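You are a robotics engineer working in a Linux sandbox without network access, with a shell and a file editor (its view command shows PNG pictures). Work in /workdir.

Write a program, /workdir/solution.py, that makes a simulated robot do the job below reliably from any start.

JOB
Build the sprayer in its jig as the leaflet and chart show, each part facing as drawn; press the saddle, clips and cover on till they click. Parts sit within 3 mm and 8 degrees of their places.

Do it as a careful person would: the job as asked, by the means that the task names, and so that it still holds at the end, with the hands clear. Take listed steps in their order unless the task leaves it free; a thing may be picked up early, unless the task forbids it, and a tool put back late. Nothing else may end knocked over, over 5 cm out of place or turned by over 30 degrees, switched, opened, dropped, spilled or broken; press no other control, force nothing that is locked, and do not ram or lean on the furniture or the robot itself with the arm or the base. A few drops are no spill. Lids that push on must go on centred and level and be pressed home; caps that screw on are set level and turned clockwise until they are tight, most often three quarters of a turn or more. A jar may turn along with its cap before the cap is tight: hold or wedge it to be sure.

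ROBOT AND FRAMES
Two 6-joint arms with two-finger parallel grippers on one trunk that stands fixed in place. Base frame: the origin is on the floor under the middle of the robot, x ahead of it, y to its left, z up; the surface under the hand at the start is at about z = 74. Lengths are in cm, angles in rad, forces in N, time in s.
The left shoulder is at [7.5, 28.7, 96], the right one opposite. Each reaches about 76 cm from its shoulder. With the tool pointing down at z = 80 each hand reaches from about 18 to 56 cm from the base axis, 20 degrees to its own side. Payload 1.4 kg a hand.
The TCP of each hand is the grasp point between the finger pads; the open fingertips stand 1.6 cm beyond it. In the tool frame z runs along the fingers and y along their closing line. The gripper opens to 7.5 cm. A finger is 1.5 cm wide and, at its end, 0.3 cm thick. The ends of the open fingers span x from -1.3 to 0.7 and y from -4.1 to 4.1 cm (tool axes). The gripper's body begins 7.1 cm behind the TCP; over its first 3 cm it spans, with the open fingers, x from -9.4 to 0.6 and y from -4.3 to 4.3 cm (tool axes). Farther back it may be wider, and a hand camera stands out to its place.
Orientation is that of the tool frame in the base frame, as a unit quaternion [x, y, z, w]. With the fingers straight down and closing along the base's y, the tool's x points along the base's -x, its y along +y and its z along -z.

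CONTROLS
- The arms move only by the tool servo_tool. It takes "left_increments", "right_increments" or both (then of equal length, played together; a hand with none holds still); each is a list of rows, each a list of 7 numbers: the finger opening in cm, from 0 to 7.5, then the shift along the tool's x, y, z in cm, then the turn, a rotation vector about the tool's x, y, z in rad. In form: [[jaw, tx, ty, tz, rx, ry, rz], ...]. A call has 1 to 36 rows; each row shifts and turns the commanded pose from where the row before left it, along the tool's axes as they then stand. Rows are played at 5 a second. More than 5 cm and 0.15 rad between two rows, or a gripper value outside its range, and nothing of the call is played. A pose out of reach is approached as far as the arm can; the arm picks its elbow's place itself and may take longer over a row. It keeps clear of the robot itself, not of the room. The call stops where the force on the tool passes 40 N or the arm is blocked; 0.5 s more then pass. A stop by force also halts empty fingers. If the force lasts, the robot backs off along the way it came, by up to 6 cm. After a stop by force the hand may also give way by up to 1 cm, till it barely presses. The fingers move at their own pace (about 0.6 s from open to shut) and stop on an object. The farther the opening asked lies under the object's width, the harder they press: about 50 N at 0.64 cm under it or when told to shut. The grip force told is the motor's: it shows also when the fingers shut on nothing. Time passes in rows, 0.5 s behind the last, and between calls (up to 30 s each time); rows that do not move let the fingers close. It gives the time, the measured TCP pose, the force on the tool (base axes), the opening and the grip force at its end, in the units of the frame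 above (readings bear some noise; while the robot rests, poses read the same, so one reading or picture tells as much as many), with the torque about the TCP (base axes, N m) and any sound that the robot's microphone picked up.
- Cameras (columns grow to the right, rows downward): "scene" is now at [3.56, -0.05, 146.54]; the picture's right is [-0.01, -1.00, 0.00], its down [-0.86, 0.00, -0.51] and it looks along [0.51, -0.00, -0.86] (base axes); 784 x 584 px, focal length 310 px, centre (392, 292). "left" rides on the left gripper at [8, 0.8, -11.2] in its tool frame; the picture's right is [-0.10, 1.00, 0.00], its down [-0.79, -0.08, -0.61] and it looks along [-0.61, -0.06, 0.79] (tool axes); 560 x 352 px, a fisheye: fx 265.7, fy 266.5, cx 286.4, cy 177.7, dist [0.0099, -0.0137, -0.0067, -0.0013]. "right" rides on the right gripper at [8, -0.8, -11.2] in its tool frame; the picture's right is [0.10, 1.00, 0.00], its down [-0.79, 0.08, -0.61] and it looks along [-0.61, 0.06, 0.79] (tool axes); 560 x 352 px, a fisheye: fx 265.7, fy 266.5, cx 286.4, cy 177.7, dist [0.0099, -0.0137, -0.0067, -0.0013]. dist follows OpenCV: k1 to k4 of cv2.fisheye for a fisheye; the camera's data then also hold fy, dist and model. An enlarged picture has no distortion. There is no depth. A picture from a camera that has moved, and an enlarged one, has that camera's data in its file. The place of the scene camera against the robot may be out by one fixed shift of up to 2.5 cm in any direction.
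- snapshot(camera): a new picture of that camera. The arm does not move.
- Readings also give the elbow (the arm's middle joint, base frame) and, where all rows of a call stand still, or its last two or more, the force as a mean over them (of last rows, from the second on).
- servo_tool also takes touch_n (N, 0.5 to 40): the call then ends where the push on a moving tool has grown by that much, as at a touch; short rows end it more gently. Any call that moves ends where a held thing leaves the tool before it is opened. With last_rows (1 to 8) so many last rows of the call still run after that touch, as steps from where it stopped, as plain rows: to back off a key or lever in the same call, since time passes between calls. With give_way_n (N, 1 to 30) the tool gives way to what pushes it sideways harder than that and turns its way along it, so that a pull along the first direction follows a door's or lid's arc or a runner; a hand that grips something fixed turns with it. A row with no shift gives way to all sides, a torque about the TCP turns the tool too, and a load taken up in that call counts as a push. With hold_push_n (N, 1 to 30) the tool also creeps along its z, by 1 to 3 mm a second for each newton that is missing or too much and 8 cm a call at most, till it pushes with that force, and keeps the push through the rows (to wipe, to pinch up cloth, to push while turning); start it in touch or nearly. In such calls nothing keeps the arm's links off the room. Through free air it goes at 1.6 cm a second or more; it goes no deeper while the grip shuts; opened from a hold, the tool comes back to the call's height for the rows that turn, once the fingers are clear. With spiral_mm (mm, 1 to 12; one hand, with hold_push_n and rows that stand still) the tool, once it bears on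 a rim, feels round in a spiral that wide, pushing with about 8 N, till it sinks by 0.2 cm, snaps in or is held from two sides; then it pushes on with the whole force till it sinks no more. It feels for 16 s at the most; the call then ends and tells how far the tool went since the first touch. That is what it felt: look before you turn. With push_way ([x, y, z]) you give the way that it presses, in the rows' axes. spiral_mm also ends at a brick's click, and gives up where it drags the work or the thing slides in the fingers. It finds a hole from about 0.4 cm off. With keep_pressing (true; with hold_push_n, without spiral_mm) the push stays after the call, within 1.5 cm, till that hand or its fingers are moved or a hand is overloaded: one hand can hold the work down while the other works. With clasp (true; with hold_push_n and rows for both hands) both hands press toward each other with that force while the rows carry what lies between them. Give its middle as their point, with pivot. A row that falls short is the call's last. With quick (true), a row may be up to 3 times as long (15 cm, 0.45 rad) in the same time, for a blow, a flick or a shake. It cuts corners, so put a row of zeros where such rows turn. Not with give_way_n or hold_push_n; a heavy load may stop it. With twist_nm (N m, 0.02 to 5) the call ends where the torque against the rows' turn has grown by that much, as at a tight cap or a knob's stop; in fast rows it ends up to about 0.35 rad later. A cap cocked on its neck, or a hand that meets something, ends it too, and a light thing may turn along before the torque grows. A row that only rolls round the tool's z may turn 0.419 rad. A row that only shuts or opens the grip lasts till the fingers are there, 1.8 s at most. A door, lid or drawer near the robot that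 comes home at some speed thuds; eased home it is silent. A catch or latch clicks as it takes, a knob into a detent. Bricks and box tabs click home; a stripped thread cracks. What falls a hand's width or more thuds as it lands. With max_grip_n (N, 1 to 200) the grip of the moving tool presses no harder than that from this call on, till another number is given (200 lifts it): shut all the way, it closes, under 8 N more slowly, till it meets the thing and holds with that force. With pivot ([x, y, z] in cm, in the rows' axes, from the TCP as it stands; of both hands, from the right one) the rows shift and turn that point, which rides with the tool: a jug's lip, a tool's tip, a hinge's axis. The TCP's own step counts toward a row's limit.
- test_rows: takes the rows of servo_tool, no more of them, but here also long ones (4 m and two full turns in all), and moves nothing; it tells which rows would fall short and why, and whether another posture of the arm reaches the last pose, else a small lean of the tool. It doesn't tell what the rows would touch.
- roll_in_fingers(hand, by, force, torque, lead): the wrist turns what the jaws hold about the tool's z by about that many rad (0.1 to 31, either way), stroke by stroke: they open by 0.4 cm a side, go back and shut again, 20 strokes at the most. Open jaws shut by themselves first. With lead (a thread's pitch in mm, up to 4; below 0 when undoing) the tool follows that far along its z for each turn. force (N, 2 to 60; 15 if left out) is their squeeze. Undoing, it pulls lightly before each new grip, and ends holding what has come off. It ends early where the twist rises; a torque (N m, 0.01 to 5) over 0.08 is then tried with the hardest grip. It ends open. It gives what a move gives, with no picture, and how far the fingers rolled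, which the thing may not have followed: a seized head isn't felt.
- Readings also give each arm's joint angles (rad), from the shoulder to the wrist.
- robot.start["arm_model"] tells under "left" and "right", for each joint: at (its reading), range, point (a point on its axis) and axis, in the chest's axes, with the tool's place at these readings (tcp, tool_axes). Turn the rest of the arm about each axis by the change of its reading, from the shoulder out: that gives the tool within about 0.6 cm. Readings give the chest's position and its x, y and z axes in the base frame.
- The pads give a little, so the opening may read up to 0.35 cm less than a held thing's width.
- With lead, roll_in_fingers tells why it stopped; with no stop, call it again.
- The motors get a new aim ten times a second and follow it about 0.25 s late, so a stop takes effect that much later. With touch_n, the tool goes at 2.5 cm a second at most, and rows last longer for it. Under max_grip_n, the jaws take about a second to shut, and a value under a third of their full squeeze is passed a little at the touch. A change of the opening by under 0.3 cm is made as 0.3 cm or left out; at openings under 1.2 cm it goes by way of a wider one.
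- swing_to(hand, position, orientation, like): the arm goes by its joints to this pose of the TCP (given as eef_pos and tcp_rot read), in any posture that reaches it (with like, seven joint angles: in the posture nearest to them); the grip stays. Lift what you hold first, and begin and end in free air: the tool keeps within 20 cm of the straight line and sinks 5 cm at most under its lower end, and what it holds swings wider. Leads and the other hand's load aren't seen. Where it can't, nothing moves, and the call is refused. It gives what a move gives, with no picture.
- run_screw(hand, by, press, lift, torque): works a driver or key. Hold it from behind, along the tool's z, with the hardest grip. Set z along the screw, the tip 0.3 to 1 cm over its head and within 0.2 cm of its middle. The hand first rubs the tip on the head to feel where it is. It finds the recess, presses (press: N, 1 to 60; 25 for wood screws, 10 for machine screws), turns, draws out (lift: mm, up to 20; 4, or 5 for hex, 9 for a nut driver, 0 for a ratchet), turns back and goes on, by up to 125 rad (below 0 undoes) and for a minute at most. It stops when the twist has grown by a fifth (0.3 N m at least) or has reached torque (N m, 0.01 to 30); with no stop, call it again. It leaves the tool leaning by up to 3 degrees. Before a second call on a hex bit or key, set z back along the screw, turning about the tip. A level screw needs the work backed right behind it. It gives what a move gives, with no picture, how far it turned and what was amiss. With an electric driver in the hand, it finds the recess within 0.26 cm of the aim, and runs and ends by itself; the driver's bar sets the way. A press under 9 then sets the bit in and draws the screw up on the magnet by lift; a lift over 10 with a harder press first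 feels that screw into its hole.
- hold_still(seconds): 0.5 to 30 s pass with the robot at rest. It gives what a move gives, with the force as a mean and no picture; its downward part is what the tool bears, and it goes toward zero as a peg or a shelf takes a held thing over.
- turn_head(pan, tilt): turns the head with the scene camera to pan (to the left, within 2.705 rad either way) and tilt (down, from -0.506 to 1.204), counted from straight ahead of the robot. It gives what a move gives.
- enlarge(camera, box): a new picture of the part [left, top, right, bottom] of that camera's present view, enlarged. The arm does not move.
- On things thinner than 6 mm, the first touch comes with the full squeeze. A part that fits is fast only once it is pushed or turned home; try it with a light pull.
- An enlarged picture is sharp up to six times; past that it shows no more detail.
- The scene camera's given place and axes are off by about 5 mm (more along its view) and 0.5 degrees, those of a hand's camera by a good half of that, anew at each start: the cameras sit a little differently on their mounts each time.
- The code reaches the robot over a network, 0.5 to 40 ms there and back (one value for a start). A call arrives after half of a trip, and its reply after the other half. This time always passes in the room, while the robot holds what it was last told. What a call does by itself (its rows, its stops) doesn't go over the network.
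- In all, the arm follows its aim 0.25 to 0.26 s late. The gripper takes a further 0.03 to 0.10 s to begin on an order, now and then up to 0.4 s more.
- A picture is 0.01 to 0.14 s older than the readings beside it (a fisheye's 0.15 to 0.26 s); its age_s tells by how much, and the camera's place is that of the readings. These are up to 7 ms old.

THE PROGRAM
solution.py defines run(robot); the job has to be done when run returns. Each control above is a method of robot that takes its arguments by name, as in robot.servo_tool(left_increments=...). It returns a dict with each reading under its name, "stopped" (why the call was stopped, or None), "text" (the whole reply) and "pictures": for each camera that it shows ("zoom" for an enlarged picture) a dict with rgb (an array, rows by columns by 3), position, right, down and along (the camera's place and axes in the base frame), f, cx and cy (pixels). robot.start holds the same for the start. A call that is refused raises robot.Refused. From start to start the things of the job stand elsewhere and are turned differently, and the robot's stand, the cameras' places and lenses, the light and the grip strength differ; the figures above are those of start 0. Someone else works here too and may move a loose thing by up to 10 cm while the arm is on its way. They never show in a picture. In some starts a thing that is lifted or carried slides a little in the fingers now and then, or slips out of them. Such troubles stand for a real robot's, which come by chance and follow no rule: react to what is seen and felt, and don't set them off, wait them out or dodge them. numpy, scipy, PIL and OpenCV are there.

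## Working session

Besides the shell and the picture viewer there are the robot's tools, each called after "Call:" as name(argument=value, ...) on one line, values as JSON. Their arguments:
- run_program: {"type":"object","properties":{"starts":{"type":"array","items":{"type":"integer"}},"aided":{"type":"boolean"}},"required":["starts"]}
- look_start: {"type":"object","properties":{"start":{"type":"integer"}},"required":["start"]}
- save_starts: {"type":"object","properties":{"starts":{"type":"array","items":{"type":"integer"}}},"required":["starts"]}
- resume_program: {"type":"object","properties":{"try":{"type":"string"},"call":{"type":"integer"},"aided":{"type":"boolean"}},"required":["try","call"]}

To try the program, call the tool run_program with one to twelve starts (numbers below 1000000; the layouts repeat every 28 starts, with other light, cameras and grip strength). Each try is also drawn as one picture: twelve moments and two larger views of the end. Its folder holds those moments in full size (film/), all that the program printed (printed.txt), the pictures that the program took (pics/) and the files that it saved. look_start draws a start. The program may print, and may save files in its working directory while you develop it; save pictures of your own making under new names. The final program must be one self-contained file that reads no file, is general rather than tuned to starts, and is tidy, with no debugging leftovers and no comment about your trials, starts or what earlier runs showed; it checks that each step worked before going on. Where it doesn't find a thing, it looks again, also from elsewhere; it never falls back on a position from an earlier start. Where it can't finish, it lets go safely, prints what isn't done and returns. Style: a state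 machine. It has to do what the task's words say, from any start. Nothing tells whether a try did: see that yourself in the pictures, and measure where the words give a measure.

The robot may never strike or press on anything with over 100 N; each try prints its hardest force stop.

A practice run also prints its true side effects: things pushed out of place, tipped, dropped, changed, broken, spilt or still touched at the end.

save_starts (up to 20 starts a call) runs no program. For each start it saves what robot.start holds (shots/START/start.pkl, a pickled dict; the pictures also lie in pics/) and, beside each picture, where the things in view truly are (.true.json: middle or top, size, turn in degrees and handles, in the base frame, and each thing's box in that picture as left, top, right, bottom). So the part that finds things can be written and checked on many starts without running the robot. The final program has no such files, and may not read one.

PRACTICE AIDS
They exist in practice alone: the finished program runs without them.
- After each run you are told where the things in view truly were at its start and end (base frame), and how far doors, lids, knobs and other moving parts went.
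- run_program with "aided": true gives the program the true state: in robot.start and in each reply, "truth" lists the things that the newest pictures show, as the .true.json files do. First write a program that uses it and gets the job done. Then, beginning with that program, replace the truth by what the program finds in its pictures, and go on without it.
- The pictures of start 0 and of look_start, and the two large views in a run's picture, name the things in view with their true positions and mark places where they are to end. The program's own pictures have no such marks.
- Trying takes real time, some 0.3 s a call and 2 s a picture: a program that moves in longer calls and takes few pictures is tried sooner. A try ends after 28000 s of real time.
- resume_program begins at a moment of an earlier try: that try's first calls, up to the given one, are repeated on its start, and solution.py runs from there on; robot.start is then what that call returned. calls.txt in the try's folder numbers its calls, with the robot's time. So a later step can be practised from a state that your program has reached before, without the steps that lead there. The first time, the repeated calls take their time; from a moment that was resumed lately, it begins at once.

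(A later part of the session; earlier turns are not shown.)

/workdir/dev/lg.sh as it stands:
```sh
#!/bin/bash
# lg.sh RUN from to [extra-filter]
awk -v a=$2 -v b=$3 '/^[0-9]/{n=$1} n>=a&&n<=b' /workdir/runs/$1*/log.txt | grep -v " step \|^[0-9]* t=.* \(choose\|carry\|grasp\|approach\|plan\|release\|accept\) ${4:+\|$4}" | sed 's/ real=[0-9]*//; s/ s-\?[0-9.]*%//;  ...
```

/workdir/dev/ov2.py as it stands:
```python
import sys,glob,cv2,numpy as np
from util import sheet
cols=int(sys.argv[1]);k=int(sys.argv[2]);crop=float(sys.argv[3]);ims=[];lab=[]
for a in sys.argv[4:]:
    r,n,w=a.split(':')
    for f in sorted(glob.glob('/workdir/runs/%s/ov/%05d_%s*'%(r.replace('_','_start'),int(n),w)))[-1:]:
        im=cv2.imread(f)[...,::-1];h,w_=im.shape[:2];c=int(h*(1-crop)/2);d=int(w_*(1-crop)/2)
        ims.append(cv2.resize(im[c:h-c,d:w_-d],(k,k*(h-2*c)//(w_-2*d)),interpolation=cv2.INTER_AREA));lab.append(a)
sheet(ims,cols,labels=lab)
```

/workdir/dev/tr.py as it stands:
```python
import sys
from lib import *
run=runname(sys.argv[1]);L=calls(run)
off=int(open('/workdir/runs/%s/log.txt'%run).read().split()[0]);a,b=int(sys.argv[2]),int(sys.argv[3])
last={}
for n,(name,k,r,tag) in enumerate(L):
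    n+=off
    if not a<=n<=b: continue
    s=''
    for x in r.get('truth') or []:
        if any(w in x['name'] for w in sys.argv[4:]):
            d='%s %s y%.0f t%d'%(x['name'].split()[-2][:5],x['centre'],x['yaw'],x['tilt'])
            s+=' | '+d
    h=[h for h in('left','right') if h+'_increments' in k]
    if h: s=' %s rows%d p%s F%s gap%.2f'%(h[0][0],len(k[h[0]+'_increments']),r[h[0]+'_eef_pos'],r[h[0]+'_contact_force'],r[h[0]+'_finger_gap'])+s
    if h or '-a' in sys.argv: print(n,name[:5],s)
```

```bash
cd /workdir; for a in "025_start2 170 190" "025_start3 688 705" "025_start4 100 135" "025_start10 1010 1048" "025_start10 1915 1955"; do set -- $a; echo == $a; awk -v a=$2 -v b=$3 '/^[0-9]/{n=$1} n>=a&&n<=b' runs/$1/log.txt | grep "sight\| w[0-9]\|reach\|gap" | cut -c5-100; done
```

```text
== 025_start2 170 190
gap 4.80 4.20 F [0.30 0.80 0.10]
189 sight 0.57 [-0.15 0.02 0.02] [-0.70 0.80 -0.60]  s0.3%
L w4.2 c4.8 [45.65 53.45 77.82] t1 az125 r0 sl6.0 -> [61.25 9.76 80.60] t30 az1 r0 sl1.9 seat
191 sight 0.54 [0.005 -0.007 -0.011] [0.00 -0.00 -0.20]  s0.3%
194 sight 0.42 [0.024 -0.015 -0.027] [0.40 -0.50 0.30]  s0.3%
reach [-0.24 0.02 -0.07] [-1.00 -0.80 -0.10]
== 025_start3 688 705
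R w2.7 c4.4 [34.72 -29.22 77.08] t37 az-86 r0 sl20.1 -> [39.82 5.42 79.77] t53 az1 r0 sl15.6 sea
690 sight 0.66 [0.03 -0.11 0.05] [-0.20 -0.10 0.50]  s0.2%
693 sight 0.43 [0.052 0.019 0.030] [0.10 -0.50 -0.10]  s-0.9%
reach [-0.17 -0.01 0.02] [0.20 0.00 -0.10]
gap 0.00 2.72 F [0.50 0.40 -1.20]
704 sight 0.62 [-0.69 -1.77 -0.01] [-0.20 0.70 11.10]  s0.1%
R w2.7 c8.6 [34.08 -31.54 77.03] t0 az-124 r0 sl23.3 -> [35.00 -29.65 76.92] t0 az90 r0 sl23.9 t
706 sight 0.78 [-0.080 -0.014 -0.064] [-0.00 -0.20 0.10]  s-0.4%
709 sight 0.58 [0.02 0.10 -0.00] [-0.60 -0.20 0.10]  s-0.1%
reach [-0.12 0.02 -0.09] [0.10 -1.00 0.60]
== 025_start4 100 135
L w2.6 c6.6 [34.98 43.80 76.29] t15 az90 r0 sl24.5 -> [37.88 14.44 76.30] t15 az105 r0 sl10.5 ta
109 sight 0.76 [-0.13 -0.31 -0.23] [0.60 -0.00 0.30]  s0.4%
111 sight 0.67 [0.085 -0.071 -0.043] [1.60 0.00 -0.00]  s0.5%
reach [0.93 0.45 1.49] [-3.60 -4.20 11.20]
121 sight 0.61 [-0.15 0.64 0.08] [-1.60 -0.00 2.00]  s0.4%
L w2.6 c6.7 [34.77 43.91 76.31] t15 az-89 r0 sl16.1 -> [38.23 14.23 76.50] t15 az-135 r0 sl13.0 
123 sight 0.66 [-0.13 -0.16 -0.01] [-0.50 -0.00 -0.40]  s0.6%
125 sight 0.24 [0.037 0.036 -0.027] [-0.40 0.40 -0.20]  s0.3%
reach [0.98 0.30 1.29] [-0.50 0.50 8.30]
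135 sight 0.72 [0.26 -0.18 0.09] [0.50 -0.50 -2.70]  s0.5%
L w3.5 c6.9 [33.74 43.33 76.74] t8 az178 r0 sl15.8 -> [36.84 13.69 76.88] t7 az-165 r0 sl12.7 ta
137 sight 0.66 [0.077 0.025 0.026] [0.30 0.20 -0.30]  s0.4%
139 sight 0.62 [0.088 0.028 0.001] [0.70 0.70 0.30]  s0.1%
reach [-0.039 -0.002 -0.025] [0.00 -0.30 -0.20]
== 025_start10 1010 1048
L w3.5 c2.0 [34.44 0.23 77.27] t21 az-129 r1 sl12.5 -> [55.16 5.07 80.07] t23 az0 r0 sl2.4 seat
1015 sight 0.67 [0.22 0.08 -0.05] [-0.60 1.00 -0.60]  s0.1%
1018 sight 0.62 [-0.12 -0.18 0.04] [0.60 -1.00 0.10]  s0.0%
reach [0.89 -0.15 0.62] [0.90 0.00 1.50]
1028 sight 0.68 [-0.28 0.03 -0.06] [-0.70 1.00 0.20]  s0.1%
L w3.5 c2.7 [33.16 -1.13 77.06] t29 az-131 r0 sl12.5 -> [56.90 5.10 79.97] t30 az1 r0 sl3.8 seat
1030 sight 0.59 [-0.040 0.008 -0.004] [0.70 -0.80 0.50]  s0.0%
1037 sight 0.61 [-0.042 -0.062 0.050] [0.20 -0.40 0.20]  s-0.2%
reach [0.05 0.09 -0.02] [1.30 -0.30 -1.40]
gap 2.64 3.50 F [1.10 -1.30 0.70]
1048 sight -0.06 [0.49 0.82 -0.22] [-0.20 0.10 3.40]  s0.0%
== 025_start10 1915 1955
1936 sight 0.74 [-0.03 -0.05 -0.26] [0.30 -0.20 0.10]  s0.2%
L w3.6 c6.4 [47.59 29.10 76.03] t46 az47 r0 sl20.8 -> [56.25 10.99 80.78] t45 az-89 r0 sl4.1 sea
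1938 sight 0.74 [-0.026 0.008 -0.041] [-0.10 0.00 -0.10]  s0.0%
1940 sight 0.70 [-0.03 0.09 0.00] [-0.10 0.30 0.10]  s0.1%
reach [0.18 0.28 0.40] [0.80 -0.70 -0.60]
reach again [-0.02 0.33 0.41] [-0.90 0.40 -0.60]
```

```bash
cd /workdir/dev; awk '/^[0-9]/{n=$1} n>=160&&n<=186' ../runs/025_start2/log.txt | grep "sight\| w[0-9]\|reach" | cut -c5-100; python3 ov2.py 4 320 1.0 025_2:17{5,6,7,8,9}:sight 025_3:693:sight 025_4:111:sight 025_4:125:sight 025_10:1018:sight 025_10:1037:sight 025_10:1940:sight 025_3:1114:base
```

```text
L w4.2 c4.5 [44.51 55.66 76.60] t1 az123 r0 sl6.1 -> [60.13 9.74 78.19] t30 az1 r0 sl3.2 seat
171 sight 0.60 [-0.24 -0.62 -0.22] [-0.20 0.20 -0.20]  s0.2%
178 sight 0.46 [0.070 -0.061 0.064] [0.80 -0.90 0.60]  s-0.4%
reach [-0.31 0.03 -0.20] [1.00 0.30 -0.20]
```

View /tmp/a.png

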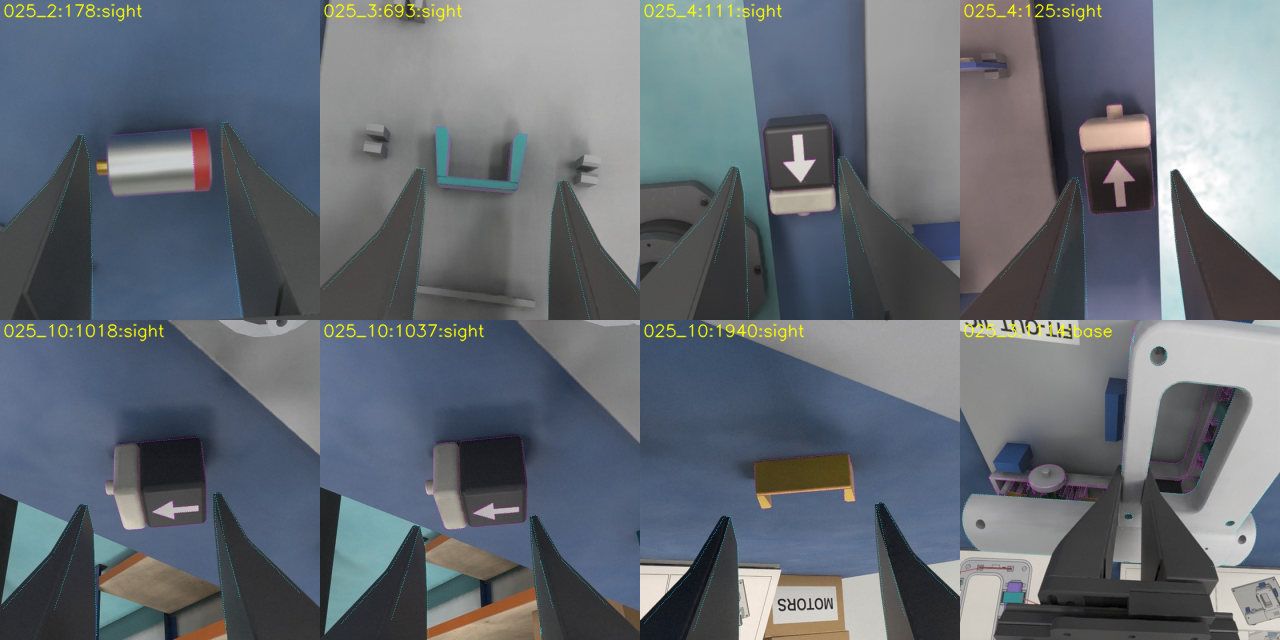

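```bash
cd /workdir/dev; python3 tr.py 025_start4 109 132 "water pump" | cut -c1-110; python3 tr.py 025_start10 1016 1046 "water pump" | cut -c1-110 | sed -n '1,8p;18,30p'
```

```text
110 servo  l rows7 p[34.83, 43.03, 78.88] F[-0.6, 0.4, 1.1] gap3.53 | water [35.0, 43.2, 75.3] y-90 t0
112 servo  l rows6 p[36.07, 43.86, 77.72] F[-2.1, -4.1, 13.0] gap3.35 | water [36.0, 43.4, 75.8] y-88 t43
113 servo  l rows6 p[36.09, 43.89, 77.68] F[-2.6, -3.7, 13.1] gap3.35 | water [36.0, 43.4, 75.8] y-89 t43
114 servo  l rows6 p[36.09, 43.99, 77.7] F[-3.9, -4.7, 14.2] gap3.38 | water [36.0, 43.5, 75.8] y-89 t43
115 servo  l rows6 p[36.13, 44.0, 77.71] F[-0.3, -1.6, 10.7] gap3.38 | water [36.0, 43.6, 75.8] y-89 t43
116 servo  l rows7 p[36.15, 44.05, 77.73] F[-2.2, -2.5, 11.2] gap3.38 | water [36.0, 43.6, 75.8] y-89 t43
117 servo  l rows7 p[36.14, 44.12, 77.69] F[-3.6, -4.2, 11.2] gap3.35 | water [36.1, 43.7, 75.8] y-89 t43
118 servo  l rows4 p[36.2, 44.2, 77.87] F[0.6, -0.8, 3.4] gap3.35 | water [36.1, 43.7, 75.8] y-89 t43
119 servo  l rows3 p[36.03, 44.18, 77.77] F[0.0, -0.1, 0.4] gap4.18 | water [35.1, 43.7, 75.5] y-89 t8
120 servo  l rows9 p[36.01, 42.46, 82.94] F[0.1, 0.4, -0.1] gap4.18 | water [34.9, 43.7, 75.3] y-88 t0
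122 servo  l rows30 p[34.45, 45.4, 81.84] F[-0.9, -0.6, 0.3] gap3.35 | water [34.9, 43.7, 75.3] y-88 t0
124 servo  l rows7 p[34.25, 44.48, 78.39] F[0.0, 0.0, 0.1] gap3.35 | water [34.9, 43.7, 75.3] y-88 t0
126 servo  l rows6 p[35.56, 44.33, 77.28] F[0.2, -0.4, 8.4] gap3.38 | water [36.0, 43.7, 75.8] y-88 t38
127 servo  l rows6 p[35.48, 44.3, 77.3] F[-1.2, -0.4, 8.0] gap3.38 | water [36.0, 43.7, 75.8] y-88 t39
128 servo  l rows6 p[35.53, 44.35, 77.28] F[-0.2, 0.6, 8.6] gap3.38 | water [36.0, 43.6, 75.8] y-88 t39
129 servo  l rows6 p[35.5, 44.33, 77.27] F[-0.2, 0.6, 9.3] gap3.38 | water [36.0, 43.6, 75.8] y-88 t38
130 servo  l rows6 p[35.57, 44.35, 77.25] F[1.4, 2.2, 9.2] gap3.38 | water [36.0, 43.6, 75.8] y-88 t39
131 servo  l rows6 p[35.47, 44.27, 77.26] F[-0.5, 0.5, 8.3] gap3.38 | water [36.0, 43.6, 75.8] y-88 t39
132 servo  l rows4 p[35.56, 44.32, 77.41] F[1.0, 1.4, 2.2] gap3.42 | water [36.0, 43.6, 75.8] y-88 t39
1016 servo  l rows7 p[35.1, 0.28, 79.37] F[-1.5, 1.6, 0.4] gap4.35 | water [34.4, -1.0, 75.3] y138 t0
1017 servo  l rows2 p[35.16, 0.23, 79.45] F[0.1, -0.1, -0.6] gap4.35 | water [34.4, -1.0, 75.3] y138 t0
1019 servo  l rows6 p[35.36, -0.69, 78.11] F[1.1, 0.7, 1.9] gap4.35 | water [35.0, -1.5, 76.0] y138 t25
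1020 servo  l rows6 p[35.38, -0.82, 78.07] F[1.5, 1.0, 3.7] gap4.35 | water [35.0, -1.5, 76.1] y137 t28
1021 servo  l rows5 p[35.43, -0.89, 78.05] F[-0.4, 1.1, 2.8] gap4.35 | water [35.0, -1.6, 76.1] y137 t29
1022 servo  l rows5 p[35.31, -0.87, 78.08] F[2.7, -0.7, 2.3] gap4.35 | water [34.9, -1.6, 76.1] y137 t28
1023 servo  l rows5 p[35.4, -0.96, 77.96] F[1.0, 1.4, 1.7] gap4.35 | water [35.0, -1.7, 76.2] y137 t33
1024 servo  l rows5 p[35.4, -0.99, 77.94] F[0.9, 0.0, 1.5] gap4.35 | water [35.0, -1.7, 76.2] y137 t35
1036 servo  l rows2 p[33.7, -0.95, 79.02] F[-2.0, 1.0, 0.1] gap4.23 | water [34.2, -1.0, 75.3] y138 t0
1038 servo  l rows6 p[33.95, -2.21, 78.09] F[1.4, 0.4, 1.4] gap4.26 | water [34.8, -1.7, 76.2] y139 t36
1039 servo  l rows6 p[33.87, -2.38, 77.87] F[-3.6, 3.5, 2.8] gap4.26 | water [34.9, -1.8, 76.3] y140 t43
1040 servo  l rows5 p[33.12, -1.83, 77.39] F[-0.8, 0.9, 0.6] gap4.23 | water [34.6, -1.1, 76.4] y125 t62
1041 servo  l rows2 p[33.16, -1.9, 77.25] F[-2.5, 2.9, 0.9] gap4.23 | water [35.0, -1.6, 76.2] y123 t82
1042 servo  l rows2 p[33.21, -1.89, 77.23] F[-2.4, 1.2, 0.3] gap4.23 | water [34.9, -1.7, 76.1] y122 t84
1043 servo  l rows2 p[33.17, -1.96, 77.19] F[1.3, -0.3, -1.4] gap4.23 | water [34.9, -1.7, 76.1] y121 t84
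1044 servo  l rows3 p[33.1, -1.91, 77.19] F[1.1, -1.3, 0.7] gap2.64 | water [34.6, -0.9, 76.1] y122 t84
1045 servo  l rows1 p[33.01, -1.72, 77.2] F[0.9, 0.0, -0.1] gap2.64 | water [34.5, -0.8, 76.1] y121 t84
1046 servo  l rows3 p[32.95, -1.63, 77.1] F[0.6, -0.7, 0.2] gap4.32 | water [34.6, -0.9, 76.0] y126 t90
```

```bash
cd /workdir; dev/lg.sh 025_start4 485 600 | grep -v "REPLY" | head -70; cd dev; python3 ov2.py 4 320 1.0 025_2:458:base 025_9:553:base 025_4:50{0,1,2,3}:held 025_4:52{3,4}:held
```

```text
487 t=695 check lamp board
 489 base .69 [-.078 -.014 .054] [.2 0 -.0] n886
 493 base .67 [-.4 -.04 -.24] [.1 .2 -.6] n829
 493 placed0 .53 [.025 -.006 -.010] [-.3 -.2 -.8] n356
 CHECK lamp board .03 .83
 FINAL lamp board [.04 .12 .03] yaw -1 tilt 0
 R w2.8 c19.5 [34.18 -26.95 75.88] t0 az-124 r0 sl21.0 -> [37.39 -4.35 75.88] t0 az-150 r0 sl8.6 table
 495 sight .69 [-.3 .06 -.11] [.2 .5 .3] 
 498 sight .58 [0 .11 -.01] [.3 1.7 .2] 
 reach [.039 .025 -.018] [-1.1 .7 1.0]
 gap 2.74 2.8 F [-.7 .0 .2]
 502 held .77 [-.076 .036 .041] [-.1 -1.4 -.3] n122
503 t=728 put_down trigger switch
 504 held .57 [-.026 -.001 .037] [0 -1.1 -.0] n125
 down [.15 .0 .05 .0 0 -.0] [-.9 -1.2 1.5]
 released 3.64 [-.011 -.011 -.051]
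 TRUTH trigger switch [-19.75 -14.94 -4.02] yaw 31 tilt 90
510 t=736 relocate trigger switch
 511 sight .59 [-.09 -.11 .15] [-1.2 3.9 .2] 
 L w2.8 c16.5 [37.61 -4.19 76.0] t4 az-163 r1 sl4.9 -> [40.83 27.7 76.68] t0 az-120 r0 sl16.3 table
 514 sight .46 [.25 .05 .1] [-1.1 .2 -.9] 
 516 sight .35 [-.031 -.036 .002] [1.0 -1.6 -.3] 
 reach [.050 -.043 -.040] [-.1 -.8 -.4]
 gap 2.74 2.8 F [.9 -.8 .2]
 522 held .6 [-.083 -.038 .048] [.3 -3.5 .1] n125
523 t=760 put_down trigger switch
 524 held .72 [.12 .02 .02] [-.2 4.7 -.0] n128
 down [.3 -.03 -.02 .0 -.01 -.0] [-1.1 -.5 1.9]
 released 3.6 [-.023 -.011 -.054]
 TRUTH trigger switch [-17.51 17.0 -3.22] yaw 62 tilt 90
530 t=768 relocate trigger switch
 531 sight .73 [-.01 .07 -.19] [-.4 -.3 .1] 
 L w2.8 c12.6 [40.28 27.38 76.53] t37 az60 r0 sl22.7 -> [40.21 29.37 76.6] t52 az-60 r0 sl25.6 table
 533 sight .61 [.027 -.019 -.027] [.3 -.1 .2] 
 535 sight .61 [-.006 -.041 -.051] [-1.4 1.2 -.1] 
 reach [.23 .15 .48] [-.7 1.3 3.2]
 reach again [-.034 .001 .041] [-.1 .0 -.7]
 gap .0 2.8 F [-.3 -.2 -.9]
549 t=793 let_go trigger switch
552 t=797 relocate trigger switch
 553 sight .61 [1.14 1.0 -.42] [1.4 -1.2 -.6] 
 L w2.8 c14.9 [41.43 28.31 76.51] t37 az60 r0 sl22.5 -> [40.21 29.37 76.6] t52 az-60 r0 sl25.6 table
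 555 sight .14 [.36 -.88 1.29] [69.4 59.3 -30.1] 
555 t=799 search trigger switch
 survey: jig [55.81 6.57] boards [1, -1] missing []
 L w2.4 c8.0 [58.13 6.59 78.83] t33 az-75 r0 sl1.9 -> [37.6 20.29 77.83] t33 az-75 r0 sl24.4 table ROUGH
 567 sight .03 [-.22 -1.08 .3] [-.1 -.3 -2.2] 
567 t=818 search trigger switch
 survey: jig [55.81 6.57] boards [1, -1] missing []
577 t=822 check trigger switch
 580 base .7 [-.31 -.15 -.3] [0 .3 -.7] n1042
 583 base .7 [-.4 .12 -.2] [.3 .1 -.7] n606
 583 placed0 .35 [3.13 -11.89 -.63] [84.4 12.6 -10.3] n90
 CHECK trigger switch 12.31 86.00
 586 base .74 [-.35 -.05 -.21] [.0 .5 -.7] n869
 586 placed0 .35 [3.03 -11.92 -1.35] [84.3 10.4 -13.0] n106
 CHECK trigger switch 12.37 85.90
586 t=849 mend trigger switch
 NO PLAN
586 t=849 search trigger switch
 survey: jig [55.81 6.57] boards [1, -1] missing []
596 t=856 check trigger switch
 599 base .79 [.06 -.09 -.21] [.1 .2 -.9] n933
 602 base .69 [-.01 -.27 -.06] [-.1 .1 -1.0] n659
 602 placed0 .47 [3.49 6.29 -.84] [-126.1 -125.2 -3.2] n200
 CHECK trigger switch 7.24 177.72
 605 base .76 [.17 .03 .02] [0 .1 -.8] n930
 605 placed0 .24 [4.13 5.68 -.72] [104.5 100.7 -32.8] n283
 CHECK trigger switch 7.06 148.79
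```

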